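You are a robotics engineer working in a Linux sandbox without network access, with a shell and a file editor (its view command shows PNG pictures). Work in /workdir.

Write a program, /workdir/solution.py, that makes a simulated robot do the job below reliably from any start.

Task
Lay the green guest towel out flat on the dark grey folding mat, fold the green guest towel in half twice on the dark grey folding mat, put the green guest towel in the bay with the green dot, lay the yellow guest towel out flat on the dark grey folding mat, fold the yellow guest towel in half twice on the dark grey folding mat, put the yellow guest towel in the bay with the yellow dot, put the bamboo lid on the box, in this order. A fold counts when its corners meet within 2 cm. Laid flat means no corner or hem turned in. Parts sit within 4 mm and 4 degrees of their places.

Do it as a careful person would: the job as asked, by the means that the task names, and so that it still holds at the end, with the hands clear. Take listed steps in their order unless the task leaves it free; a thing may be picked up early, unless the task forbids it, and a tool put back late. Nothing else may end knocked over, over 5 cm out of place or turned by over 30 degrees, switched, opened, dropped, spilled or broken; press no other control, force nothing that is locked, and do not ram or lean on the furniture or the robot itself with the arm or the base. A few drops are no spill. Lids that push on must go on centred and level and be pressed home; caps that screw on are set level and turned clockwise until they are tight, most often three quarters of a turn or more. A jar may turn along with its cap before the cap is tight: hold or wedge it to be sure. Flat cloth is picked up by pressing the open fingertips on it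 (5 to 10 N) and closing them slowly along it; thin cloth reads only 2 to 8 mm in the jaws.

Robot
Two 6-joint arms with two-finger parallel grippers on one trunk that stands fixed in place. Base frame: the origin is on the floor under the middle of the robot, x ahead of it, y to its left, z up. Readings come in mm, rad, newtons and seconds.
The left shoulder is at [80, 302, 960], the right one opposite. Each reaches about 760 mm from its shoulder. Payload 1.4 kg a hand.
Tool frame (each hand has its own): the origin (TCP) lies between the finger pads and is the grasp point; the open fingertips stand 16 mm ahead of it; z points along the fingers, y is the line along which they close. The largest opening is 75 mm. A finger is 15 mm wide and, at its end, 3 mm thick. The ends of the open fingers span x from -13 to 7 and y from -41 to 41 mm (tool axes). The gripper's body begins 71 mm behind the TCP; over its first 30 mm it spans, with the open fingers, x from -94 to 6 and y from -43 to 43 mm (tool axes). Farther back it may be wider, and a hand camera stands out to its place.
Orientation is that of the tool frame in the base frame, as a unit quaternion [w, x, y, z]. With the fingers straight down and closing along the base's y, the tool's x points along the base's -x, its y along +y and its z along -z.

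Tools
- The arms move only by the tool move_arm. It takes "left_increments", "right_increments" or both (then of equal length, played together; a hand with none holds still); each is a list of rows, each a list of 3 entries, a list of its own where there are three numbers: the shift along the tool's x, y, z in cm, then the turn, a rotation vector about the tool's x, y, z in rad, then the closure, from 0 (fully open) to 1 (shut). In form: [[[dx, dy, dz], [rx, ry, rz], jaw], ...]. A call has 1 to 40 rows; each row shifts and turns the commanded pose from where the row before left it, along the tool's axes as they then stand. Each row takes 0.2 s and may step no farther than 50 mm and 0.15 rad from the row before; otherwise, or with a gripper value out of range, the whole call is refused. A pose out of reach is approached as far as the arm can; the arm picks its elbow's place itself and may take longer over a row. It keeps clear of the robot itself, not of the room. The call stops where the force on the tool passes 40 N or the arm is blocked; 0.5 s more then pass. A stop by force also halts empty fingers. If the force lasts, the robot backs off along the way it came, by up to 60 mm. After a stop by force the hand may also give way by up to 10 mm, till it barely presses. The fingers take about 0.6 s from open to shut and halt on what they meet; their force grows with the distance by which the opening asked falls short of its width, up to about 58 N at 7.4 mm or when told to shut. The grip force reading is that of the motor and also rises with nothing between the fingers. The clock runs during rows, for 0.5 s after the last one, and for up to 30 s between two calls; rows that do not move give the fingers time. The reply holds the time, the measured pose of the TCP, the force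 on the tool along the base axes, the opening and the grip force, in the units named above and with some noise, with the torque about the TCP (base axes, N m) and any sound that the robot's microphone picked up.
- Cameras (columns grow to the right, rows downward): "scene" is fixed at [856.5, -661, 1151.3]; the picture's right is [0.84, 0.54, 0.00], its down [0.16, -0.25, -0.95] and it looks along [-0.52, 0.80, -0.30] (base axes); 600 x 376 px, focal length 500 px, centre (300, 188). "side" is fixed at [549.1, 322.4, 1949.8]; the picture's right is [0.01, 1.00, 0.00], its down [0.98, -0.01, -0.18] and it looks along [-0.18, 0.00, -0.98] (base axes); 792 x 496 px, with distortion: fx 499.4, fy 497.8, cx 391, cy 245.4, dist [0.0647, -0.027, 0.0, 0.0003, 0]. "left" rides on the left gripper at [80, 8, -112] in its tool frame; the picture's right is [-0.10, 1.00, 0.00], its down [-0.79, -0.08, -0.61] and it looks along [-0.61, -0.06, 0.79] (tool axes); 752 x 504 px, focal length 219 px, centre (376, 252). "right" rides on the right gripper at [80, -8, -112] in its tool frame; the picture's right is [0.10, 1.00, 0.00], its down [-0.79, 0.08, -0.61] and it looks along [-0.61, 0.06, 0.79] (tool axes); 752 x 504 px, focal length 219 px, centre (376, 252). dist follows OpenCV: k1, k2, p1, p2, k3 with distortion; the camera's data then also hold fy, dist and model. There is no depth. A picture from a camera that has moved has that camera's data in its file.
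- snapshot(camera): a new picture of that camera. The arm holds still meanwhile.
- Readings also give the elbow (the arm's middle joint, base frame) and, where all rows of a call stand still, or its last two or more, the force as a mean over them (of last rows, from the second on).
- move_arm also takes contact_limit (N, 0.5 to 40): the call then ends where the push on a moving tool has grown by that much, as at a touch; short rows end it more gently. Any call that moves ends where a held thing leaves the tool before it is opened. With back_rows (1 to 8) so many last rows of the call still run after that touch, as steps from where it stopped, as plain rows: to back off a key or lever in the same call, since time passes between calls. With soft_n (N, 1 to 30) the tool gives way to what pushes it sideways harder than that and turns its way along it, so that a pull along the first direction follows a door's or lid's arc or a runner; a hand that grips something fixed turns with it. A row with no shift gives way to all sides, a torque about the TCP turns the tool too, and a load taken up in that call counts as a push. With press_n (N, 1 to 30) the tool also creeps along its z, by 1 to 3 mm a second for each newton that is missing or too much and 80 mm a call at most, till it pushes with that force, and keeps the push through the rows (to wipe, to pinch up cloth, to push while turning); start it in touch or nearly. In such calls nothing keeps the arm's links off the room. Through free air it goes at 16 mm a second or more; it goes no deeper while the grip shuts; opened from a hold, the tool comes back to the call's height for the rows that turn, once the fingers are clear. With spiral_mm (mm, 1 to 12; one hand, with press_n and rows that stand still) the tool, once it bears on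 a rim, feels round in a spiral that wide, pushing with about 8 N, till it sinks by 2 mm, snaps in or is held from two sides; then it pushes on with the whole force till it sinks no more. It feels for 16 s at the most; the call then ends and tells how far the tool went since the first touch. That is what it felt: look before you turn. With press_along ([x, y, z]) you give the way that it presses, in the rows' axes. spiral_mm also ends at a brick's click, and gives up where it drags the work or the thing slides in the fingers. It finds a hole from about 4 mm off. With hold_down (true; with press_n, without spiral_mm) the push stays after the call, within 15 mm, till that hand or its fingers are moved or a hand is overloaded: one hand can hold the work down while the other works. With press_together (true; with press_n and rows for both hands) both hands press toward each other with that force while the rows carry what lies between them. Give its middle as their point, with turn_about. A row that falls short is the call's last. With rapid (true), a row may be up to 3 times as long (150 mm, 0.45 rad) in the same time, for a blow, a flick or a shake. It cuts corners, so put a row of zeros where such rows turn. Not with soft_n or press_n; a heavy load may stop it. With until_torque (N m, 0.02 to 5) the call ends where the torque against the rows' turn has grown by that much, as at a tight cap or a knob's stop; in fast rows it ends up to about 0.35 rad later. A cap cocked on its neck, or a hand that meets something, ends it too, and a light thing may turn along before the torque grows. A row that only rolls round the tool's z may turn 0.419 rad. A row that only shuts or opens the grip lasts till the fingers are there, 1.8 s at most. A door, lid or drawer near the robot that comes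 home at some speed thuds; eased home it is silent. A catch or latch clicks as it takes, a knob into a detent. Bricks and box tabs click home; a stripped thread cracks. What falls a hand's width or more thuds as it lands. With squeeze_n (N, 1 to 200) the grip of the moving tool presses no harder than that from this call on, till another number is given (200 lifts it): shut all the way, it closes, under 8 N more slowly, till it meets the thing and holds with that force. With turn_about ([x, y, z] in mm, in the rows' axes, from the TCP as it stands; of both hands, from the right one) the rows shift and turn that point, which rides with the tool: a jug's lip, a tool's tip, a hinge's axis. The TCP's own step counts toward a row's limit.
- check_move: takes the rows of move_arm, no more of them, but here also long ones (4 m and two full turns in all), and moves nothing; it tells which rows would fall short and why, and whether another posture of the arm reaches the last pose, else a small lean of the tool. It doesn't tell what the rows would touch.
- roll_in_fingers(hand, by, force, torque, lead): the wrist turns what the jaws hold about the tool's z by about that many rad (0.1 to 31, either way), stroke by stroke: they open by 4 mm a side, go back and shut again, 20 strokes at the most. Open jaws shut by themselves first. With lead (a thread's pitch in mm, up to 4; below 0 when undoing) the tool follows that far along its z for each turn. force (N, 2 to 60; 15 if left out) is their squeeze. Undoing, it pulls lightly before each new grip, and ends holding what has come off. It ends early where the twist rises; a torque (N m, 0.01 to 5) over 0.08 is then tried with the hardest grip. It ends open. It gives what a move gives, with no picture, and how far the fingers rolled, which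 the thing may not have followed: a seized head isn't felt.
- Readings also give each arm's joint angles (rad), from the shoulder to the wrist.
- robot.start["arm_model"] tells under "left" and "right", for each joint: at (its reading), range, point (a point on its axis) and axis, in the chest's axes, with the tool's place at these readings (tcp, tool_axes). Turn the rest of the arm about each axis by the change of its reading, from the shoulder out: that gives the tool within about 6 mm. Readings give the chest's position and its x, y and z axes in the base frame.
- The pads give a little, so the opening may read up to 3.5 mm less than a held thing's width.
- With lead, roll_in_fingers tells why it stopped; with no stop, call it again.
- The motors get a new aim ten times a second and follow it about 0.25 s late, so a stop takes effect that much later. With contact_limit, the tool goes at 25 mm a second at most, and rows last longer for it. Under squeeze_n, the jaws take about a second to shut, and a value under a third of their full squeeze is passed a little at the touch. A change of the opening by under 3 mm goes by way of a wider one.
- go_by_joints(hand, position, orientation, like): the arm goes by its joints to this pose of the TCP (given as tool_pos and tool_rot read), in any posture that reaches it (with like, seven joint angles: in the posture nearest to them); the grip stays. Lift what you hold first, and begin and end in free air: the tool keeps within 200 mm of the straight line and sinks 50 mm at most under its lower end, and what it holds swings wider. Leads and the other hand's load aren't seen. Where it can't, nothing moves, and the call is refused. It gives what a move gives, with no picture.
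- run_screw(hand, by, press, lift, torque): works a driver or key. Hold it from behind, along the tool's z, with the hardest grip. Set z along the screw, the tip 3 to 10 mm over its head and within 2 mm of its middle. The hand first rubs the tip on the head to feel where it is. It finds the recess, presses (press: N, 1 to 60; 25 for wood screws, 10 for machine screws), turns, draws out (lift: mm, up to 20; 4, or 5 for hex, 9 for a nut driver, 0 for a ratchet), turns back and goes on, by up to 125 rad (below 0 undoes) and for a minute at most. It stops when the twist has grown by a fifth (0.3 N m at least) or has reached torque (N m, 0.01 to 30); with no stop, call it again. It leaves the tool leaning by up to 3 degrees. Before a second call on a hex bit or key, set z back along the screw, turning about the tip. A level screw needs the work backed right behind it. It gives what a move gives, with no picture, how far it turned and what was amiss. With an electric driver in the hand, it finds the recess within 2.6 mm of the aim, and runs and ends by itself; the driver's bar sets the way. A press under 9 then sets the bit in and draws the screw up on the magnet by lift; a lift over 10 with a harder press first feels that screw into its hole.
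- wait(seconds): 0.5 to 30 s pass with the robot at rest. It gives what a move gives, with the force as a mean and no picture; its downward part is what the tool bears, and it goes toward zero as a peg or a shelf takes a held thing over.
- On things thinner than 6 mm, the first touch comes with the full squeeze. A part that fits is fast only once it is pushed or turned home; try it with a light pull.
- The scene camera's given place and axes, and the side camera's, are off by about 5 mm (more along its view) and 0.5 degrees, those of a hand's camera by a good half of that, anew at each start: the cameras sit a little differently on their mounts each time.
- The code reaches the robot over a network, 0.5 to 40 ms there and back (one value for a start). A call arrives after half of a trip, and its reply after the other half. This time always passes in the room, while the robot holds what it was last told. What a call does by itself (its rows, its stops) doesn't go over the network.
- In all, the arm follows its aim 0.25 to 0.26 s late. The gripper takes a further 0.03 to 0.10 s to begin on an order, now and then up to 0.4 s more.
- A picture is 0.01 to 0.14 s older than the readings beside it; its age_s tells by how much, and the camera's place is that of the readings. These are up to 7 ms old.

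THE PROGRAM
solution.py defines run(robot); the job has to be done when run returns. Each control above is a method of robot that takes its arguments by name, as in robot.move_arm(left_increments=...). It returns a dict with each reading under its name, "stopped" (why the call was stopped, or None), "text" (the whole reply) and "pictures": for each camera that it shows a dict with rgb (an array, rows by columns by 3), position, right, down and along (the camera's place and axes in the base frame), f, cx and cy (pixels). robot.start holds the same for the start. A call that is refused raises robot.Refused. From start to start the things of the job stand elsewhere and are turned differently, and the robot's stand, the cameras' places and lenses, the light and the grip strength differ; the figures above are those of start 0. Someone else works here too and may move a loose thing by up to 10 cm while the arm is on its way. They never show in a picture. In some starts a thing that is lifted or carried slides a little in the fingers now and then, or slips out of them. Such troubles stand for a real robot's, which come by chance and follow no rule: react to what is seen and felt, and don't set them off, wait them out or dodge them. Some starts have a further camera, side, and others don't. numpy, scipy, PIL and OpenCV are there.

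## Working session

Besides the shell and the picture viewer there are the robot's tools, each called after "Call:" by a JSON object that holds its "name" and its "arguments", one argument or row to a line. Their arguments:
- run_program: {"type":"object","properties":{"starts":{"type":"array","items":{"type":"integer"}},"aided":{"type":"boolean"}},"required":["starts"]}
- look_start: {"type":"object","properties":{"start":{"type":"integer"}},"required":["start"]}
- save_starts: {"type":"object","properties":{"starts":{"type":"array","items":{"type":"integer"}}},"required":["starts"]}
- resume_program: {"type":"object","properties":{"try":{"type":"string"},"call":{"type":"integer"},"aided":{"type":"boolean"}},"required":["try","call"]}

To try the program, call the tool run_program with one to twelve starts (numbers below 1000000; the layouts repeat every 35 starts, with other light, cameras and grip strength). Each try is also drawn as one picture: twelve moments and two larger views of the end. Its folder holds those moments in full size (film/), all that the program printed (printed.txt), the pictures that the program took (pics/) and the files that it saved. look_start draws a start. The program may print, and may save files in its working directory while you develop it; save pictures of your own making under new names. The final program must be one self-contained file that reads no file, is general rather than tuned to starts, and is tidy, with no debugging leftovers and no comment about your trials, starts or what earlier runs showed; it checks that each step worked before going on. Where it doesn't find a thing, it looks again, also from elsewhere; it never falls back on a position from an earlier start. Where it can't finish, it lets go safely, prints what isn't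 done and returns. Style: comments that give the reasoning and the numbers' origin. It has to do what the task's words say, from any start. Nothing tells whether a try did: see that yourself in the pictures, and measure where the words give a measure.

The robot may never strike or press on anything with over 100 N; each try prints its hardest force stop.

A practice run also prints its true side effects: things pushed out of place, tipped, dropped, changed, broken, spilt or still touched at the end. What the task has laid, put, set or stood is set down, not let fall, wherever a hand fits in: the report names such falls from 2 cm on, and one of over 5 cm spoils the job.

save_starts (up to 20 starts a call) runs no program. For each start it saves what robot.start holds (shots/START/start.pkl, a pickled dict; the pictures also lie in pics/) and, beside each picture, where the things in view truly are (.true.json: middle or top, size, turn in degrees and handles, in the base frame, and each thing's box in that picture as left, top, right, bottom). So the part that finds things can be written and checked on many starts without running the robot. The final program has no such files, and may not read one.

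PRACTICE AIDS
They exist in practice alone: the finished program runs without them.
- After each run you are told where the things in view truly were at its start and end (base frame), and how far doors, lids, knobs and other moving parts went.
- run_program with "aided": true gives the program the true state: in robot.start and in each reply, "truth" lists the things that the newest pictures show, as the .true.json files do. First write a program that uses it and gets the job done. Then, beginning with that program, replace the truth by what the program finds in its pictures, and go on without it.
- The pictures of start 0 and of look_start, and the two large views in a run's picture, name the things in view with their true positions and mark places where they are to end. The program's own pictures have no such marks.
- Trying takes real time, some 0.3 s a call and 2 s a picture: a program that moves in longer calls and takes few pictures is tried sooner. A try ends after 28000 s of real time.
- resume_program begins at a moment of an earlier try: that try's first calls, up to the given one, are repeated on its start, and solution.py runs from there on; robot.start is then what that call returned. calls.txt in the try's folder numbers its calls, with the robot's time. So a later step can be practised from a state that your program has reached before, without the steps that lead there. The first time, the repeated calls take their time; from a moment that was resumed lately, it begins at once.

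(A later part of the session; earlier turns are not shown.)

```bash
cd /workdir; for s in 1 2 3 5 7 9 11 14 15 19 20 24; do echo "== $s $(grep -h depth runs/031_start$s/log.txt | cut -d' ' -f3) $(tail -1 runs/031_start$s/log.txt | cut -c1-100)"; grep -h -E ' F[12] n|stowed' runs/031_start$s/log.txt | sed 's/^\[[0-9]*\//[/; s/  */ /g' | cut -c1-130 | grep -v stowed; done
```

```text
== 1 50.0 [1813/593.3] GAVE UP the yellow towel is not folded and in its bay
[110.2] F1 n [-2, -5, 3, 4] e [129, -127, -129, 127] z [10, 4, 9, 16] xy 257 3d 257 0.51 764
[136.1] F2 n [-3, -14, 7, 10] e [-2, -14, 2, 14] z [3, 17, 15, 3] xy 37 3d 40 0.27 775
== 2 63.0 [1931/594.0] GAVE UP the yellow towel is not folded and in its bay
[118.3] F1 n [-4, -4, 2, 6] e [130, -127, -131, 127] z [7, 6, 13, 11] xy 261 3d 261 0.5 765
[142.3] F2 n [-8, -8, 11, 6] e [-5, -10, -1, 16] z [3, 16, 22, 3] xy 30 3d 33 0.28 773
== 3 35.0 [1064/406.5] GAVE UP the yellow towel is not folded and in its bay
[127.7] F1 n [1, -2, -3, 4] e [128, -127, -129, 127] z [7, 6, 19, 13] xy 257 3d 257 0.5 765
[148.8] F2 n [2, -23, 9, 11] e [5, -28, 4, 18] z [3, 4, 25, 3] xy 57 3d 57 0.3 772
== 5 63.0 [2215/747.1] GAVE UP the yellow towel is not folded and in its bay
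[344.1] F1 n [2, -1, 0, -1] e [-130, -128, 128, 129] z [4, 12, 9, 3] xy 259 3d 259 0.51 757
[363.8] F2 n [0, -2, 6, -4] e [-12, -2, 24, -11] z [10, 18, 3, 3] xy 37 3d 37 0.27 775
== 7 50.0 [1764/622.4]    est-true [-1.6, 0.9] -0.05 lid-box [0.0, 0.0] 0.0 z [787.0, 822.0] tilt 0 box [5.0, 
[203.6] F1 n [1, -4, 1, 2] e [128, -130, -128, 131] z [7, 3, 9, 14] xy 261 3d 261 0.5 764
[226.5] F2 n [1, -14, 2, 12] e [2, -19, -1, 19] z [3, 5, 17, 3] xy 46 3d 46 0.29 773
[499.6] F1 n [-2, -4, 3, 4] e [129, -128, -130, 129] z [10, 9, 3, 5] xy 260 3d 260 0.51 754
[521.3] F2 n [12, -7, -3, -2] e [23, -2, -13, -7] z [4, 17, 7, 3] xy 40 3d 40 0.27 776
== 9 35.0 [1105/539.9] GAVE UP the yellow towel is not folded and in its bay
[184.8] F1 n [0, 1, 0, -1] e [128, 129, -129, -128] z [9, 3, 10, 16] xy 257 3d 257 0.49 768
[205.2] F2 n [10, -4, -5, -2] e [14, -7, -7, -1] z [8, 6, 12, 20] xy 25 3d 26 0.27 777
== 11 63.0 [1512/518.5] GAVE UP a move ended early: stopped in row 12 (right hand): the held thing left the too
[191.1] F1 n [-4, -4, 3, 4] e [130, -129, -129, 129] z [4, 4, 8, 8] xy 259 3d 259 0.49 764
[211.4] F2 n [-5, -11, 7, 9] e [-5, -13, -1, 20] z [3, 11, 14, 3] xy 38 3d 39 0.28 775
[447.2] F1 n [1, -3, -3, 5] e [-132, -125, 131, 126] z [3, 11, 12, 3] xy 262 3d 262 0.5 758
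[471.2] F2 n [-16, -10, 13, 13] e [-26, -6, 22, 10] z [3, 18, 3, 14] xy 56 3d 56 0.29 772
== 14 63.0 [2583/810.6]    est-true [-2.7, 1.2] 0.18 lid-box [1.0, 0.0] 0.0 z [787.0, 822.0] tilt 0 box [5.0, 3
[291.1] F1 n [2, -1, 0, -1] e [-128, 131, 127, -130] z [3, 5, 15, 8] xy 261 3d 261 0.5 755
[312.9] F2 n [-6, 0, 9, -2] e [-12, -9, 21, 0] z [8, 3, 3, 18] xy 36 3d 37 0.28 769
[680.8] F1 n [-1, -3, -2, 5] e [-131, -127, 130, 127] z [4, 13, 7, 3] xy 261 3d 261 0.51 759
[704.4] F2 n [-3, -4, 7, 0] e [-12, 1, 19, -7] z [11, 22, 3, 5] xy 33 3d 34 0.27 775
== 15 35.0 [1299/414.4] GAVE UP a move ended early: out of reach
[100.9] F1 n [1, -4, 1, 3] e [129, -129, -128, 129] z [7, 5, 11, 13] xy 257 3d 257 0.5 765
[125.1] F2 n [4, -17, 4, 10] e [3, -18, -2, 17] z [3, 15, 21, 3] xy 44 3d 45 0.28 772
[306.9] F1 n [-5, 2, 2, 2] e [130, 127, -130, -127] z [4, 8, 9, 3] xy 260 3d 260 0.5 764
[326.7] F2 n [6, 4, 0, -10] e [-5, 13, 0, -9] z [3, 3, 19, 13] xy 26 3d 28 0.27 773
== 19 50.0 [1537/497.8]    est-true [-1.1, 1.4] -0.15 lid-box [-1.0, -1.0] 0.0 z [787.0, 822.0] tilt 0 box [5.0
[170.9] F1 n [-7, 13, 8, -15] e [-129, 127, 130, -128] z [6, 7, 3, 3] xy 260 3d 260 0.49 771
[195.5] F2 n [5, 11, 4, -19] e [-8, 25, 6, -23] z [3, 6, 4, 3] xy 56 3d 56 0.29 774
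[372.5] F1 n [-9, 5, 0, 3] e [-131, -125, 131, 125] z [9, 3, 5, 10] xy 262 3d 262 0.51 762
[393.6] F2 n [-3, -5, -3, 11] e [-7, -15, -6, 27] z [15, 5, 3, 3] xy 44 3d 44 0.28 776
== 20 63.0 [1725/598.1]    est-true [-1.5, 0.7] -0.09 lid-box [0.0, 1.0] 0.0 z [787.0, 822.0] tilt 0 box [5.0, 
[313.5] F1 n [5, -3, -9, 6] e [-133, -124, 131, 126] z [4, 11, 18, 3] xy 264 3d 264 0.52 759
[336.3] F2 n [2, -1, -1, 0] e [-9, 4, 13, -7] z [15, 22, 3, 8] xy 22 3d 25 0.28 777
[471.7] F1 n [4, 1, 0, -5] e [-128, 129, 128, -130] z [3, 4, 10, 8] xy 259 3d 259 0.5 755
[495.1] F2 n [-1, -4, 5, 0] e [-10, -6, 17, 0] z [12, 3, 3, 20] xy 28 3d 29 0.28 769
== 24 35.0 [1547/548.0]    est-true [-1.3, -0.4] 0.11 lid-box [0.0, 1.0] 0.0 z [787.0, 822.0] tilt 0 box [5.0, 
[206.7] F1 n [-2, -2, -6, 9] e [131, -126, -132, 126] z [4, 3, 8, 8] xy 263 3d 263 0.49 766
[236.3] F2 n [3, -4, 1, 0] e [-8, 0, 5, 3] z [5, 15, 18, 3] xy 13 3d 18 0.25 781
[422.6] F1 n [0, 0, 0, -1] e [-129, -127, 129, 128] z [10, 4, 3, 9] xy 258 3d 258 0.5 757
[443.5] F2 n [1, -1, 0, 0] e [-5, -11, -4, 19] z [15, 9, 4, 3] xy 30 3d 31 0.26 773
```

```bash
cd /workdir; ls; wc -l src/*.py dev.py; cat solution.py
```

```text
__pycache__
dev.py
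errfit.py
kin.py
loc.py
mock.py
mont.py
pics
runs
shots
show.py
solution.py
src
start0
summ.py
t1.py
t2.py
t3.py
t4.py
t5.py
t_mat.py
top.py
view
vis.py
  226 src/a_base.py
  205 src/b_cam.py
  216 src/c_clear.py
  122 src/d_find.py
  151 src/e_cloth.py
  134 src/f_look.py
  311 src/g_flat.py
   93 src/h_fold.py
  160 src/i_pack.py
   23 src/j_job.py
   99 dev.py
 1740 total
import sys,re; sys.path.insert(0,'/workdir')
from dev import *
import dev
def run(robot):
    dev.SECOND_DEPTH=(35.,50.,63.)[startno()%3]
    d=Dev(robot); d.log('depth',dev.SECOND_DEPTH)
    d.get_bearings(); d.report()
    try:
        d.do_towel('green','yellow'); d.do_towel('yellow',None); d.put_lid_on()
    except Trouble as t: d.log('GAVE UP',t); d.let_go()
```

```bash
cd /workdir; cat src/a_base.py src/b_cam.py
```

```text
import contextlib
import copy

import cv2
import numpy as np
from scipy import ndimage
from scipy.spatial.transform import Rotation

UP = np.array([0.0, 0.0, 1.0])
FINGERS_DOWN = np.diag([-1.0, 1.0, -1.0])
HANDS = ("left", "right")
COLOURS = ("green", "yellow")

TABLE = 740.0                   # height of the work top; the calibration absorbs what it is off by
MAT = (185.0, 255.0)            # half depth and half width of the folding mat
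TOWEL = 250.0                   # side of a guest towel
TIP = 18.0                      # the TCP stands this far over a surface that the fingertips touch
OPEN = 75.0                     # largest opening of the jaws
PINCH_PUSH = 7.5                # N, the middle of the 5 to 10 N that picks up cloth
CASE = (173.0, 88.0)            # half length and half width of the box and of its lid
BAY = 85.0                      # from the middle of the box to that of a bay
BOX_FLOOR, BOX_TOP = TABLE + 6, TABLE + 55
WALL = 8.0                      # thickness of the box's walls
PLUG, PLATE, KNOB = 8.0, 5.0, 22.0      # heights of the lid's parts, from below


class Trouble(Exception):
    """A step could not be done; the text says which."""


class Snag(Trouble):
    """A towel clings to a finger of this arm."""

    def __init__(self, arm):
        super().__init__(f"the towel clings to the {arm.name} hand")
        self.arm = arm


def vec(*values):
    return np.array(values, float)


def at(point, z):
    """The point over (or under) this one at height z."""
    return vec(point[0], point[1], z)


def unit(v):
    return v / max(np.linalg.norm(v), 1e-9)


def dist(a, b):
    """Distance in the plane of the table."""
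    return float(np.hypot(a[0] - b[0], a[1] - b[1]))


def bearing(v):
    return float(np.arctan2(v[1], v[0]))


def heading(angle):
    return vec(np.cos(angle), np.sin(angle), 0)


def wrap(angle, period=2 * np.pi):
    return (angle + period / 2) % period - period / 2


def rot(rotvec):
    return cv2.Rodrigues(np.asarray(rotvec, float))[0]


def rotvec(matrix):
    return Rotation.from_matrix(matrix).as_rotvec()


def facing(yaw, lean=0.0):
    """Fingers down and the camera looking along yaw; with lean the fingers point that way as well."""
    return rot(UP * yaw) @ rot([0, -lean, 0]) @ FINGERS_DOWN


def tipped(R, toward, angle):
    """R with the fingers swung from straight down toward a level direction."""
    return rot(np.cross(toward, UP) * angle) @ R


def nudged(p, R, change):
    """The pose after a small shift (change[:3]) and turn (change[3:]), both in base axes."""
    return p + change[:3], rot(change[3:]) @ R


# ---------------------------------------------------------------------------------------------
# Arms
# ---------------------------------------------------------------------------------------------

class Arm:
    """One arm: its reach, what it was last told, and how far its readings are from the truth.

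    Link lengths and joint ranges are those of robot.start["arm_model"].
    """

    UPPER, FORE, FORE_RISE, WRIST = 264.0, 252.2, 0.240, 74.0
    WRIST_TO_TCP = vec(44.0, 0, 166.3)
    CAMERA = vec(80.0, 0, -112.0)
    STIFFNESS = vec(80, 80, 80, 10, 10, 10) * 1000.0      # N mm per rad, from pressing on the table
    # Spread of the unknown errors: joint zeros, sag under the arm's weight, the arm's foot (which also
    # takes up the error of the first estimate of the mat), and the camera's mount.
    SPREAD = np.r_[[0.02, 0.03, 0.03, 0.04, 0.04, 0.04], [0.002, 0.002, 0.01, 0.01],
                   [12, 12, 4, 0.008, 0.008, 0.025], [2.5, 2.5, 2.5, 0.004, 0.004, 0.004]]

    def __init__(self, name, reply):
        self.name = name
        self.side = 1 if name == "left" else -1
        self.foot = vec(60, 300 * self.side, 919)
        self.information = np.diag(self.SPREAD ** -2)
        self.errors = np.zeros(len(self.SPREAD))
        self.read(reply)
        self.jaw = 1 - self.width / OPEN
        self.resync()

    def read(self, reply):
        w, x, y, z = reply[self.name + "_tool_rot"]
        self.reading = vec(*reply[self.name + "_tool_pos"]), Rotation.from_quat([x, y, z, w]).as_matrix()
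        self.width = reply[self.name + "_grip_width"]
        self.force = vec(*reply.get(self.name + "_mean force", reply[self.name + "_wrist_force"]))

    def resync(self):
        """Take the measured pose as the commanded one, as the robot does after a stop."""
        self.command = self.reading
        self.goal = self.pose
        self.push = 0.0
        self.trim = np.zeros(6)         # added to the commands to make up for the joints' friction

    def chain(self, p, R):
        """Joint points, joint axes, and the room (rad) left to the nearest joint limit; negative if out of reach."""
        wrist = p - R @ self.WRIST_TO_TCP
        out = unit(at(wrist - self.foot, 0))
        across = vec(-out[1], out[0], 0)
        z = R[:, 2]
        pitch = np.arctan2(-z[2], z @ out)
        ahead = out * np.cos(pitch) - UP * np.sin(pitch)
        over = out * np.sin(pitch) + UP * np.cos(pitch)
        shoulder = at(self.foot, 960) + 20 * out
        hinge = wrist - self.WRIST * ahead
        span = hinge - shoulder
        length = np.linalg.norm(span)
        cos_bend = (length ** 2 - self.UPPER ** 2 - self.FORE ** 2) / (2 * self.UPPER * self.FORE)
        bend = np.arccos(np.clip(cos_bend, -1, 1))
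        lean = np.arctan2(span @ out, span[2]) - np.arctan2(self.FORE * np.sin(bend),
                                                            self.UPPER + self.FORE * np.cos(bend))
        elbow = shoulder + self.UPPER * (out * np.sin(lean) + UP * np.cos(lean))
        flex = pitch - (lean + bend + self.FORE_RISE - np.pi / 2)
        roll = np.arctan2(R[:, 1] @ over, -R[:, 0] @ over)
        # The elbow is kept 0.3 rad short of straight, where the arm could no longer follow.
        room = min(bend - 0.3 - 4 * max(cos_bend - 1, 0), 2.8 - bend, 1.536 - abs(flex), 2.059 - abs(roll),
                   2.059 - lean, 1.536 - abs(np.arcsin(np.clip(z @ across, -1, 1))))
        points = np.array([self.foot, shoulder, elbow, hinge, wrist, wrist])
        return points, np.array([UP, across, across, across, over, z]), room

    def jacobian(self, p, R):
        points, axes, _ = self.chain(p, R)
        return np.vstack([np.cross(axes, p - points).T, axes.T]), points, axes

    def error_terms(self, p, R):
        """How each unknown error moves the tool (all but the last six) and its camera (all of them)."""
        J, points, axes = self.jacobian(p, R)
        # Rough link masses (kg): they only give the sag its shape, its size is fitted.
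        centres = np.array([points[1:3].mean(0), points[2:4].mean(0), points[3], (points[5] + p) / 2])
        weights = -9.81e-3 * np.outer([1.3, 1.0, 0.85, 0.7], UP)
        load = [np.cross(centres[j - 1:] - points[j], weights[j - 1:]).sum(0) @ axes[j] for j in range(1, 5)]
        foot = np.eye(6)
        foot[:3, 3:] = np.cross(np.eye(3), p - self.foot).T
        mount = np.kron(np.eye(2), R)
        mount[:3, 3:] = np.cross(R @ self.CAMERA, R.T).T
        return np.hstack([J, J[:, 1:5] * load, foot, mount])

    def tool_error(self, p, R):
        return self.error_terms(p, R)[:, :-6] @ self.errors[:-6]

    @property
    def pose(self):
        """Where the tool truly is."""
        return nudged(*self.reading, self.tool_error(*self.reading))

    def as_read(self, p, R):
        """What the readings say when the tool truly is at this pose."""
        rough = nudged(p, R, -self.tool_error(p, R))
        return nudged(p, R, -self.tool_error(*rough))

    def learn(self, terms, change, information):
        """Kalman update with one measured error of the camera's pose."""
        weight = np.linalg.inv(np.linalg.inv(information) + np.diag(vec(0.6, 0.6, 0.6, 0.002, 0.002, 0.002) ** 2))
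        self.information = self.information + terms.T @ weight @ terms
        self.errors = self.errors + np.linalg.solve(self.information,
                                                    terms.T @ weight @ (change - terms @ self.errors))

    def outward(self, p):
        return bearing(p[:2] - self.foot[:2])

    def leaned(self, p, R, room=0.1):
        """R, leaned outward (or a little inward) no more than it takes to reach p."""
        error = self.tool_error(p, R)
        for angle in sorted(np.arange(-16, 57) * 0.025, key=abs):
            leaning = tipped(R, heading(self.outward(p)), angle)
            if self.chain(*nudged(p, leaning, -error))[2] >= room:
                return leaning
        raise Trouble(f"the {self.name} hand cannot reach {np.round(p)}")

    def nearer(self, p, lean):
        """p, drawn toward the shoulder until the hand reaches it with no more than this lean."""
        R = facing(self.outward(p), lean)
        while self.chain(p, R)[2] < 0.15 and dist(p, self.foot) > 300:
            p = p - 10 * heading(self.outward(p))
        return p

    def downward(self, p, yaw=None, lean=0.0):
        """facing(yaw, lean), by default away from the shoulder, and leaned further if p is out of reach."""
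        return self.leaned(p, facing(self.outward(p) if yaw is None else yaw, lean))

    def command_for(self, p, R, push):
        """The command that brings the tool to this pose and has it bear down there with push (N)."""
        p, R = nudged(*self.as_read(p, R), self.trim)
        if push:
            J = self.jacobian(p, R)[0]
            p, R = nudged(p, R, J @ (-push * J[2] / self.STIFFNESS))
        return p, R


# ---------------------------------------------------------------------------------------------
# Pictures
# ---------------------------------------------------------------------------------------------

class View:
    """A picture and the camera that took it. log holds the logarithm of the colours: ratios of
    colours, which shading leaves alone, are differences there. Pixels hidden by the hand are NaN."""

    def __init__(self, picture):
        self.p = vec(*picture["position"])
        self.R = Rotation.from_matrix(np.array([picture["right"], picture["down"], picture["along"]]).T).as_matrix()
        self.focal = vec(picture["f"], picture.get("fy", picture["f"]))
        self.centre = vec(picture["cx"], picture["cy"]) - 0.5
        self.distortion = picture.get("dist")
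        self.log = np.log(np.asarray(picture["rgb"], np.float32)[..., :3] + 4)

    def pixels(self, points):
        c = (points - self.p) @ self.R
        u = c[..., :2] / np.maximum(c[..., 2:], 1e-3)
        if self.distortion is not None:
            k1, k2, _, _, k3 = self.distortion        # the tangential terms stay below a tenth of a pixel
            r = np.minimum((u * u).sum(-1, keepdims=True), 1.5)
            u = u * (1 + r * (k1 + r * (k2 + r * k3)))
        return np.clip(u * self.focal + self.centre, -9000, 9000)

    def sample(self, pixels):
        """Log colours at an (n, m, 2) array of pixels."""
        pixels = pixels.astype(np.float32)
        return cv2.remap(self.log, pixels[..., 0], pixels[..., 1], cv2.INTER_LINEAR, borderValue=(np.nan,) * 3)

    def moved(self, change, pivot):
        """The same picture with the camera shifted, and turned about pivot."""
        other = copy.copy(self)
        turn = rot(change[3:])
        other.p, other.R = pivot + turn @ (self.p - pivot) + change[:3], turn @ self.R
        return other

    def hide(self, hulls):
        """Blank the convex bodies with these corner points."""
        mask = np.zeros(self.log.shape[:2], np.uint8)
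        for points in hulls:
            points = points[(points - self.p) @ self.R[:, 2] > 5]
            if len(points) > 2:
                cv2.fillConvexPoly(mask, cv2.convexHull(self.pixels(points).astype(np.int32)), 1)
        self.log[cv2.dilate(mask, np.ones((9, 9), np.uint8)) > 0] = np.nan

    def without(self, blocks):
        other = copy.copy(self)
        other.log = self.log.copy()
        other.hide([block.corners() for block in blocks])
        return other


def hand_hulls(p, R, width):
    """Corner points of the two wedge-shaped fingers and of the gripper's body."""
    wedge = vec((7, -1, 18), (-13, -1, 18), (7, 5, 18), (-13, 5, 18), (8, -1, -71), (8, 26, -60),
                (8, 26, -75), (-94, 26, -60), (-94, -1, -60)) + (0, width / 2, 0)
    body = vec(*[(x, y, z) for x in (8, -94) for y in (-46, 46) for z in (-62, -135)])
    return [points @ R.T + p for points in (wedge, wedge * (1, -1, 1), body)]


def ramp(values, low, high):
    """0 up to low, 1 from high on; low may be the greater."""
    return np.clip((values - low) / (high - low), 0, 1)


def tints(colours):
    """Lightness, and how much greener and bluer than red. Against the mat, the table is (0.5, 0.13, 0.16),
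    the green towel (0, 0.22, 0), the yellow one (0.25, -0.17, -0.77) and bamboo (0.4, -0.23, -0.7)."""
    return colours.mean(-1), colours[..., 1] - colours[..., 0], colours[..., 2] - colours[..., 0]


def bamboo(colours):
    """1 for bamboo (and the yellow towel), 0 for grey, blue, green and red."""
    return ramp(colours[..., 1] - colours[..., 2], 0.03, 0.45) * ramp(tints(colours)[1], 0.2, 0.05)


def green(colours):
    _, greener, bluer = tints(colours)
    return ramp(np.minimum(greener, greener - bluer), 0.02, 0.21)


class Outline:
    """Straight edges of a known thing, sampled every 10 mm, each with the kind of edge it is."""

    def __init__(self, lines):
        samples = []
        for a, b, kind in lines:
            a, b = vec(*a), vec(*b)
            count = max(1, int(np.linalg.norm(b - a) / 10))
            samples += [(a + (b - a) * (k + 0.5) / count, unit(b - a), kind) for k in range(count)]
        self.points, self.along, self.kinds = (np.array(column) for column in zip(*samples))

    def placed(self, p, R):
        other = copy.copy(self)
        other.points, other.along = self.points @ R.T + p, self.along @ R.T
        return other


def rectangle(half_x, half_y, z, kind):
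    """Anticlockwise, so that the outside lies to the right of each edge."""
    corners = [(-half_x, -half_y, z), (half_x, -half_y, z), (half_x, half_y, z), (-half_x, half_y, z)]
    return [(corners[k - 1], corners[k], kind) for k in range(4)]


MAT_EDGE, MAT_LINE, BAMBOO_EDGE = range(3)
MAT_OUTLINE = Outline(rectangle(*MAT, 0, MAT_EDGE)
                      + [((t * MAT[0], 15 - MAT[1], 0), (t * MAT[0], MAT[1] - 15, 0), MAT_LINE) for t in (-.5, 0, .5)]
                      + [((15 - MAT[0], t * MAT[1], 0), (MAT[0] - 15, t * MAT[1], 0), MAT_LINE) for t in (-.5, 0, .5)])


def edge_strength(profiles, kinds):
    """How much each place along each profile (inside to outside) looks like its kind of edge; 1 is a clear one."""
    def shifted(k):
        return profiles[:, 4 + k:profiles.shape[1] - 4 + k]

    def light(k):
        return shifted(k).mean(2)

    inside, outside = (shifted(-2) + shifted(-3)) / 2, (shifted(2) + shifted(3)) / 2
    change = outside - inside
    bluer, greener = change[..., 2] - change[..., 0], change[..., 1] - change[..., 0]
    grey = (np.abs(inside[..., 2] - inside[..., 0] - 0.05) < 0.25) & \
           (np.abs(inside[..., 1] - (inside[..., 0] + inside[..., 2]) / 2) < 0.12)
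    # The table is lighter than the mat and some 0.15 bluer; the printed lines are a tenth lighter.
    border = (light(1) - light(-1)) / 0.2 * grey * np.clip((bluer - 0.02) / 0.06, 0, 1) * \
             (bluer < 0.45) * (greener > 0.02) * (greener < 0.35)
    line = (light(0) - np.maximum(inside.mean(2), outside.mean(2))) / 0.06 * grey * (np.abs(change).max(2) < 0.1)
    rim = (bamboo(shifted(-1)) - bamboo(shifted(1))) * 1.5 * (bamboo(inside) > 0.6) * (bamboo(outside) < 0.4)
    return np.maximum(np.nan_to_num(np.choose(kinds[:, None], [border, line, rim])), 0)


def edge_search(view, outline, pivot, reach):
    """Edge strengths up to reach pixels to either side of each sample, and how a change of the camera moves it."""
    u = view.pixels(outline.points)
    rows, columns = view.log.shape[:2]
    seen = ((outline.points - view.p) @ view.R[:, 2] > 40) & (u > -reach).all(1) & (u < (columns + reach, rows + reach)).all(1)
    if seen.sum() < 5:
        return None
    points, along, u = outline.points[seen], outline.along[seen], u[seen]
    tangent = view.pixels(points + 5 * along) - view.pixels(points - 5 * along)
    normal = tangent[:, ::-1] * (-1, 1) / np.maximum(np.linalg.norm(tangent, axis=1), 1e-6)[:, None]
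    normal[((view.pixels(points + np.cross(along, UP)) - u) * normal).sum(1) < 0] *= -1
    across = np.arange(-reach - 4, reach + 5)
    grid = (u[:, None, None] + normal[:, None, None] * across[:, None, None]
            + tangent[:, None, None] * np.linspace(-0.5, 0.5, 7)[:, None])
    profiles = view.sample(grid.reshape(len(u), -1, 2)).reshape(len(u), len(across), 7, 3).mean(2)
    slopes = np.stack([((view.moved(d, pivot).pixels(points) - u) * normal).sum(1) / d.sum()
                       for d in np.diag([0.1] * 3 + [1e-3] * 3)], 1)
    return edge_strength(profiles, outline.kinds[seen]), slopes, outline.kinds[seen]


def align(view, outline, pivot, expected, covariance):
    """The change of the camera's pose that lays the outline onto its edges in the picture.

    Random changes drawn from the prior are scored first, in ever narrower windows, then a robust least
    squares fit finishes. Returns the change, its information matrix and the number of samples that fit.
    """
    prior, root = np.linalg.inv(covariance), np.linalg.cholesky(covariance)
    draws = np.random.default_rng(0).normal(size=(3000, 6)) @ root.T
    draws[0] = 0
    change = expected.copy()
    for reach, share, blur in ((60, 1.0, 4), (30, 0.45, 2), (14, 0.2, 1)):
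        found = edge_search(view.moved(change, pivot), outline, pivot + change[:3], reach)
        if found is None:
            return expected, prior, 0
        strength, slopes, kinds = found
        strength = np.minimum(strength, 1) * np.where(kinds == MAT_LINE, 0.4, 1)[:, None]
        strength = ndimage.gaussian_filter1d(ndimage.maximum_filter1d(strength, 2 * blur + 1, axis=1), blur / 1.5, axis=1)
        places = np.clip(np.rint(share * draws @ slopes.T + reach).astype(int), 0, 2 * reach)
        off = change + share * draws - expected
        scores = strength[np.arange(len(strength)), places].sum(1) - 0.5 * ((off @ prior) * off).sum(1)
        change = change + share * draws[scores.argmax()]
    for reach in (7, 4, 3, 3):
        found = edge_search(view.moved(change, pivot), outline, pivot + change[:3], reach)
        if found is None:
            return expected, prior, 0
        strength, slopes, _ = found
        k = strength[:, 1:-1].argmax(1) + 1
        before, peak, after = (strength[np.arange(len(k)), k + j] for j in (-1, 0, 1))
        offsets = k - reach + np.clip((before - after) / np.minimum(2 * (before + after - 2 * peak), -1e-6), -0.5, 0.5)
        trust = np.minimum(peak, 1) * (peak > 0.35) * (peak >= np.maximum(before, after))
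        step = np.zeros(6)
        for _ in range(8):
            misses = offsets - slopes @ step
            weights = trust / (1 + (5 * misses / reach) ** 2) / 0.7 ** 2        # an edge is good to 0.7 px
            information = slopes.T @ (slopes * weights[:, None])
            step = np.linalg.solve(information + prior, slopes.T @ (weights * offsets) - prior @ (change - expected))
        change = np.r_[change[:3] + step[:3], rotvec(rot(step[3:]) @ rot(change[3:]))]
    return change, information + 1e-3 * prior, int(((trust > 0) & (np.abs(misses) < 1)).sum())


def placed_view(arm, view, mat):
    """The arm's view with its camera placed truly; what it shows of the mat also refines the arm's errors."""
    pivot = arm.reading[0]
    terms = arm.error_terms(*arm.reading)
    change = terms @ arm.errors
    covariance = terms @ np.linalg.inv(arm.information) @ terms.T + np.diag(vec(1.5, 1.5, 1.5, .005, .005, .005) ** 2)
    fitted, information, view.fits = align(view, MAT_OUTLINE.placed(mat.p, mat.R), pivot, change, covariance)
    if view.fits >= 40:
        change = fitted
        arm.learn(terms, fitted, information)
    return view.moved(change, pivot)
```

```bash
cd /workdir; cat src/g_flat.py
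```

```text
# ---------------------------------------------------------------------------------------------
# Laying a towel flat
# ---------------------------------------------------------------------------------------------

PINCH_WIDTH = 55.0      # less does not raise a pleat that the pads can take
ROUNDS = 9              # looks at a towel before it is given up
STRETCH_MOST = 330.0    # the diagonal, less the two pinches


class Grip:
    """A place to pinch a towel: at a corner, or on a hem."""

    def __init__(self, spot, inward, corner):
        self.spot, self.inward, self.corner = spot, inward, corner

    @classmethod
    def at_corner(cls, corner):
        """So far in that both open fingertips are on the cloth."""
        depth = np.clip(33 / np.tan(corner.angle / 2), 28, 55)
        return cls(corner.tip + depth * corner.inward, corner.inward, True)

    @classmethod
    def on_hem(cls, shape, index):
        inward = np.cross(UP, unit(shape.at(index + 6) - shape.at(index - 6)))
        return cls(shape.at(index) + 28 * inward, inward, False)


def grip_choices(shape):
    """Ways to take the towel up, each with the odds that it helps.

    Hung from two neighbouring corners a towel falls open. Hung from a corner and a point of its hem it
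    shows two such corners when laid down, and hung from anywhere its lowest point is a corner.
    """
    choices = []
    count = len(shape.outline)
    for corner in shape.corners:
        grip = Grip.at_corner(corner)
        choices.append((0.06 * corner.odds + 0.002, [grip]))
        for other in shape.corners:
            run = (other.index - corner.index) % count * SPACING
            if other is not corner and run < count * SPACING / 2 and 120 < dist(corner.tip, other.tip) < 1.1 * TOWEL:
                neighbours = 0.15 + 0.85 * np.exp(-((run - TOWEL) / (25 if run > TOWEL else 55)) ** 2)
                choices.append((corner.odds * other.odds * neighbours, [grip, Grip.at_corner(other)]))
        for way in (-1, 1):
            run = min(shape.hem(corner, way), 100) - 6
            if run * SPACING > 90:
                choices.append((0.3 * corner.odds * ramp(run * SPACING, 30, 170), [grip, Grip.on_hem(shape, corner.index + way * run)]))
    return choices


class Spreader(Watcher):
    """Pinches towels, hangs them from one hand or two, and lays them down."""

    random = np.random.default_rng(0)

    def stances(self, arm, grip, leans=(0.15,)):
        """The ways in which a hand can stand on a grip: cost, yaw and orientation. A corner is best pinched across."""
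        found = []
        for yaw in bearing(grip.inward) + np.arange(-6, 6) * np.pi / 6:
            if abs(wrap(yaw - arm.outward(grip.spot))) < 2:
                for lean in {level_lean(arm, grip.spot, yaw, self.blocks, PINCH_WIDTH, lean) for lean in leans} - {None}:
                    askew = abs(wrap(yaw - bearing(grip.inward), np.pi)) * grip.corner
                    found.append((0.6 * askew + 0.5 * abs(lean - 0.15), yaw, facing(yaw, lean)))
        return found

    def pinch(self, stands, width=PINCH_WIDTH, exact=False, height=0.0, push=PINCH_PUSH):
        """stands: {arm: (spot, R)}. Press the open fingertips on the cloth, close them along it and lift a little."""
        def over(rise, **rest):
            return {arm: Way(touching(spot, R, height + rise), R, **rest) for arm, (spot, R) in stands.items()}

        self.reach(over(70, width=width))
        if exact:
            for arm in stands:
                self.look(arm)      # calibrates the arm in this very posture
        self.move(over(16 if exact else 25), step=30)
        self.settle(stands, 1.0 if exact else 4.0)
        self.move(over(0, push=push), rows=3)
        try:
            # A row that moves a little lasts 0.2 s; one that only shuts would wait for the fingers.
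            self.move(over(-0.3, width=0), rows=6, rest=2)
        except Trouble as trouble:
            # Cloth that shifts under the closing fingers can end the call; the pinch is good all the same.
            self.note("closing", str(trouble))
            self.move(over(0, width=0, push=push / 2), rows=4, rest=2)
        self.move(over(12, push=0), rows=2)
        self.check_hold(stands)

    def check_hold(self, arms):
        if any(arm.width < 1.5 for arm in arms):
            raise Trouble("the towel is not in the fingers")

    def release(self, arms, width=45.0):
        """Open, and draw the fingers back along themselves, then up."""
        self.move({arm: Way(width=width) for arm in arms}, rest=1)
        self.move({arm: [Way(p := arm.goal[0] - 35 * arm.goal[1][:, 2]), Way(p + 50 * UP)] for arm in arms}, step=30)

    def let_go(self):
        """After a mishap: lower what is still held onto the mat, open, and rise."""
        holding = [arm for arm in self.arms if arm.jaw > 0.9 and arm.width > 1.5]
        for ways in ({arm: Way(at(arm.goal[0], min(arm.goal[0][2], TABLE + 45)), push=0) for arm in holding},
                     {arm: Way(width=PINCH_WIDTH, push=0) for arm in self.arms},
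                     {arm: Way(at(arm.goal[0] + 30 * unit(arm.goal[0] - self.other(arm).goal[0]), max(arm.goal[0][2], 870)))
                      for arm in self.arms}):
            with contextlib.suppress(Trouble):
                if ways:
                    self.move(ways, step=30, rest=1)

    def recover(self, trouble):
        self.note("trouble", str(trouble))
        if isinstance(trouble, Snag):
            with contextlib.suppress(Trouble):
                self.pull_off(trouble.arm)
        self.let_go()

    def pull_off(self, caught):
        """Free a finger that a towel clings to: the other hand takes the hanging cloth and pulls it off.
        Where it takes it, and how the caught hand is turned, differs from try to try."""
        other = self.other(caught)
        top = self.work.point(-10, 0, 300)
        below = top - self.random.uniform(140, 190) * UP
        above, beside = facing(caught.outward(top), 0.8), facing(other.outward(top), 1.3)
        self.travel({caught: Way(top - TIP * above[:, 2], above, 0), other: Way(below - 120 * at(beside[:, 2], 0), beside, OPEN)})
        self.move({other: Way(below + 10 * at(beside[:, 2], 0))}, step=25, rest=2)
        self.move({other: Way(width=0)}, rest=1)
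        self.move({caught: Way(width=OPEN)})
        if other.width < 1.5:
            return
        # The soft arms pull with 30 N when told to stand 200 mm farther apart than the cloth allows.
        left, turn = heading(self.work.yaw + np.pi / 2), self.random.uniform(0, 1.2)
        self.move({arm: Way(self.work.point(-10, 220 * arm.side, 170), tipped(facing(self.work.yaw - turn * arm.side), -arm.side * left, 0.9))
                   for arm in self.arms}, step=12, rest=1)
        self.move({arm: Way(p := self.work.point(-20, 125 * arm.side, 170), arm.downward(p)) for arm in self.arms})

    def pair(self, middle, yaw, apart, turns, roll=0.0):
        """Both hands with their fingertips to the left and right of middle, in a frame that faces along yaw.

        turns are the hands' yaws in that frame; roll leans them ahead. They lean apart as far as they need to.
        """
        frame = rot(UP * yaw)
        for tilt in np.arange(0.1, 0.85, 0.1):
            ways = {}
            for arm in self.arms:
                tips = middle + frame[:, 1] * arm.side * apart / 2
                R = frame @ rot([0, -roll, 0]) @ rot([-arm.side * tilt, 0, 0]) @ facing(turns[arm])
                R = arm.leaned(tips - TIP * R[:, 2], R)
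                ways[arm] = Way(tips - TIP * R[:, 2], R)
            if arms_gap(*(arm_balls(arm, way.p, way.R) for arm, way in ways.items())) > 8:
                return ways
        raise Trouble("the hands would be too close")

    def move_pair(self, poses, **options):
        self.move({arm: [ways[arm] for ways in poses] for arm in self.arms}, **options)

    def plan_pair(self, grips):
        """The best way for both hands to take two grips so that the towel will hang untwisted; None if there is none."""
        best = np.inf, None
        for taken in (dict(zip(self.arms, grips)), dict(zip(self.arms, grips[::-1]))):
            yaw = bearing(taken[self.left].spot - taken[self.right].spot) - np.pi / 2
            swing = wrap(self.work.yaw - yaw)
            if abs(swing) > 2.1:
                continue
            # The towel keeps its face up, so it will lie on that side of the hands on which it lies now.
            side = np.sign(sum(grip.inward for grip in grips) @ heading(yaw)) or 1
            options = {}
            for arm, grip in taken.items():
                inward = bearing(vec(side, -arm.side * grip.corner))
                options[arm] = []
                for cost, hand_yaw, R in self.stances(arm, grip, (0.15, 0.65)):
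                    ahead = arm.outward(self.work.point(0, 100 * arm.side)) - self.work.yaw
                    wanted = wrap(hand_yaw - bearing(grip.inward) + inward - ahead)
                    turn = np.clip(wanted, -1.45, 1.45)
                    options[arm].append((cost + abs(wanted - turn), R, ahead + turn, hand_yaw - yaw,
                                         arm_balls(arm, touching(grip.spot, R), R)))
            for left in options[self.left]:
                for right in options[self.right]:
                    cost = left[0] + right[0] + 0.3 * abs(swing)
                    if cost < best[0] and arms_gap(left[4], right[4]) > 8:
                        best = cost, (taken, dict(zip(self.arms, (left, right))), yaw, side)
        return best[1]

    def hang_from_two(self, taken, chosen, yaw, side):
        """Pinch, lift, draw the towel taut between the hands and lay it over the work square."""
        self.pinch({arm: (taken[arm].spot, chosen[arm][1]) for arm in self.arms})
        self.move({arm: Way(arm.goal[0] + 70 * UP) for arm in self.arms})
        tips = [arm.goal[0] + TIP * arm.goal[1][:, 2] for arm in self.arms]
        middle, apart = np.mean(tips, 0), min(dist(*tips), 175)
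        # What hangs below the fingers: a side less the pinch from two corners, else up to most of the diagonal.
        length = 205 if all(grip.corner for grip in taken.values()) else 260
        top = self.work.point(-20, 0, length + 45)
        swing = wrap(self.work.yaw - yaw)
        turns = {arm: chosen[arm][2] for arm in self.arms}
        steps = np.linspace(0, 1, 3 + int(abs(swing) / 0.35))[1:]
        self.move_pair([self.pair(at(middle + (top - middle) * t, middle[2] + (top - middle)[2] * min(1, 1.6 * t)),
                                  yaw + swing * t, apart,
                                  {arm: turns[arm] + (1 - t) * wrap(chosen[arm][3] - turns[arm]) for arm in self.arms})
                        for t in steps], step=35)
        # The arms are soft: they stay behind their command once the cloth is taut.
        for apart in np.arange(apart + 20, STRETCH_MOST, 20):
            self.move(self.pair(top, self.work.yaw, apart, turns), rest=1)
            self.check_hold(self.arms)
            reached = dist(*(arm.pose[0] + TIP * arm.pose[1][:, 2] for arm in self.arms))
            if reached < apart - 22:
                break
        self.note("taut", reached, apart)
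        way = -side * heading(self.work.yaw)
        end = self.work.p + way * (length / 2 - 5)
        self.move_pair([self.pair(p, self.work.yaw, reached + 8, turns) for p in laying_path(end, way, length)], step=30)
        self.check_hold(self.arms)
        self.release(self.arms)
        return self.work.p

    def hang_from_one(self, grip, target=None):
        """Pinch, lift and lay the towel out toward the shoulder, so that a corner trails; or heap it at target."""
        options = [(cost + dist(grip.spot, arm.foot) / 200 + 0.3 * abs(wrap(yaw - arm.outward(grip.spot))), arm, R)
                   for arm in self.arms for cost, yaw, R in self.stances(arm, grip)]
        if not options:
            return None
        _, arm, R = min(options, key=lambda option: option[0])
        self.pinch({arm: (grip.spot, R)})
        length = 320
        if target is None:
            way = -heading(self.work.yaw - arm.side * 0.9)
            path = laying_path(self.work.p + 140 * way, way, length, slide=15)
        else:
            way = -heading(self.work.yaw)
            path = [at(target - way * x, TABLE + z) for x, z in ((100, length + 25), (60, 250), (-40, 120), (-90, 25))]
        path = [arm.nearer(p + TIP * UP, 1.1) for p in [at(grip.spot, TABLE + 200)] + path]
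        self.move({arm: [Way(p, arm.downward(p)) for p in path]}, step=35)
        self.check_hold([arm])
        self.release([arm])
        return self.work.p if target is None else target

    def spread(self, colour, shape, luck):
        """One round of taking the towel up and laying it down. luck varies the choice, lest a bad one repeat."""
        for odds, grips in sorted(((odds * luck(), grips) for odds, grips in grip_choices(shape)), key=lambda c: -c[0]):
            self.note("choice", odds, [(g.spot, g.corner) for g in grips])
            if len(grips) == 1:
                place = self.hang_from_one(grips[0])
            else:
                plan = self.plan_pair(grips)
                place = plan and self.hang_from_two(*plan)
            if place is not None:
                self.places[colour] = place
                return
        raise Trouble(f"no hand reaches the {colour} towel")

    def drag(self, spot, shift, push=3.0):
        """Press a shut hand on the cloth and slide it along."""
        options = [(dist(spot, arm.foot) / 200 + abs(turn) + abs(lean), arm, facing(yaw, lean))
                   for arm in self.arms for turn in np.arange(-1.5, 1.6, 0.5) for yaw in [arm.outward(spot) + turn]
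                   for lean in [level_lean(arm, spot + shift, yaw, self.blocks, 0)]
                   if lean is not None and can_stand(arm, touching(spot, facing(yaw, lean)), facing(yaw, lean), self.blocks, 0, push)]
        if not options:
            raise Trouble("no hand reaches a corner")
        _, arm, R = min(options, key=lambda option: option[0])
        self.reach({arm: Way(touching(spot, R, 70), R, 0)})
        self.move({arm: Way(touching(spot, R, 20))}, step=30)
        self.settle([arm], 3.0)
        self.move({arm: Way(touching(spot, R), push=push)}, rows=3)
        # The hand trails its command by about a centimetre while it rubs.
        self.move({arm: Way(touching(spot + shift + 10 * unit(shift), R))}, step=12, rest=1)
        self.move({arm: [Way(arm.goal[0] - 10 * unit(shift), push=0), Way(touching(spot + shift, R, 70))]}, step=30)

    def make_room(self, colour):
        """Move that towel aside if it lies in or near the work square."""
        shape = self.towel(colour)
        if not self.work.covers(shape.outline, 10).any():
            return
        side = -np.sign(self.mat.local(self.work.p)[1])
        target = self.mat.point(-20, side * 165)
        for corner in sorted(shape.corners, key=lambda corner: -corner.odds):
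            if self.hang_from_one(Grip.at_corner(corner), target) is not None:
                self.places[colour] = target
                return

    def lay_flat(self, colour):
        """Returns the corners of the flat towel."""
        drags = 0
        for attempt in range(ROUNDS):
            try:
                shape = self.towel(colour)
                tips = shape.square()
                self.note("shape", colour, shape, tips)
                if tips is not None and drags < 4 and self.mat.covers(tips, 25).all():
                    # Slack shows as two corners being too near each other.
                    spans = tips[:, None] - tips
                    lengths = np.linalg.norm(spans, axis=2)
                    short = np.maximum(TOWEL * np.sqrt([np.roll((0, 1, 2, 1), k) for k in range(4)]) - lengths, 0)
                    if short.max() < 7 and self.mat.covers(tips).all():
                        return tips
                    if short.max() >= 7:
                        pulls = (spans * (short / np.maximum(lengths, 1))[..., None]).sum(1)
                        k = np.linalg.norm(pulls, axis=1).argmax()
                        self.drag(tips[k] + 24 * unit(shape.middle - tips[k]), unit(pulls[k]) * (short[k].max() + 6))
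                        drags += 1
                        continue
                drags = 0
                self.spread(colour, shape, lambda: self.random.lognormal(0, 0.08 * attempt))
            except Trouble as trouble:
                self.recover(trouble)
        raise Trouble(f"the {colour} towel does not lie flat")


def laying_path(end, way, length, slide=45.0):
    """Fingertip places that lay down a cloth hanging by length: it meets the table on the move, so that its
    lower edge trails, and slides a little at the last, which draws out what has curled under."""
    steps = ((-20, length + 25), (0, length), (0.3 * length, 0.76 * length), (0.65 * length, 0.46 * length),
             (0.95 * length, 0.2 * length), (length + slide / 2, 22), (length + slide, 12))
    return [at(end + way * (x - length - slide), TABLE + z) for x, z in steps]
```

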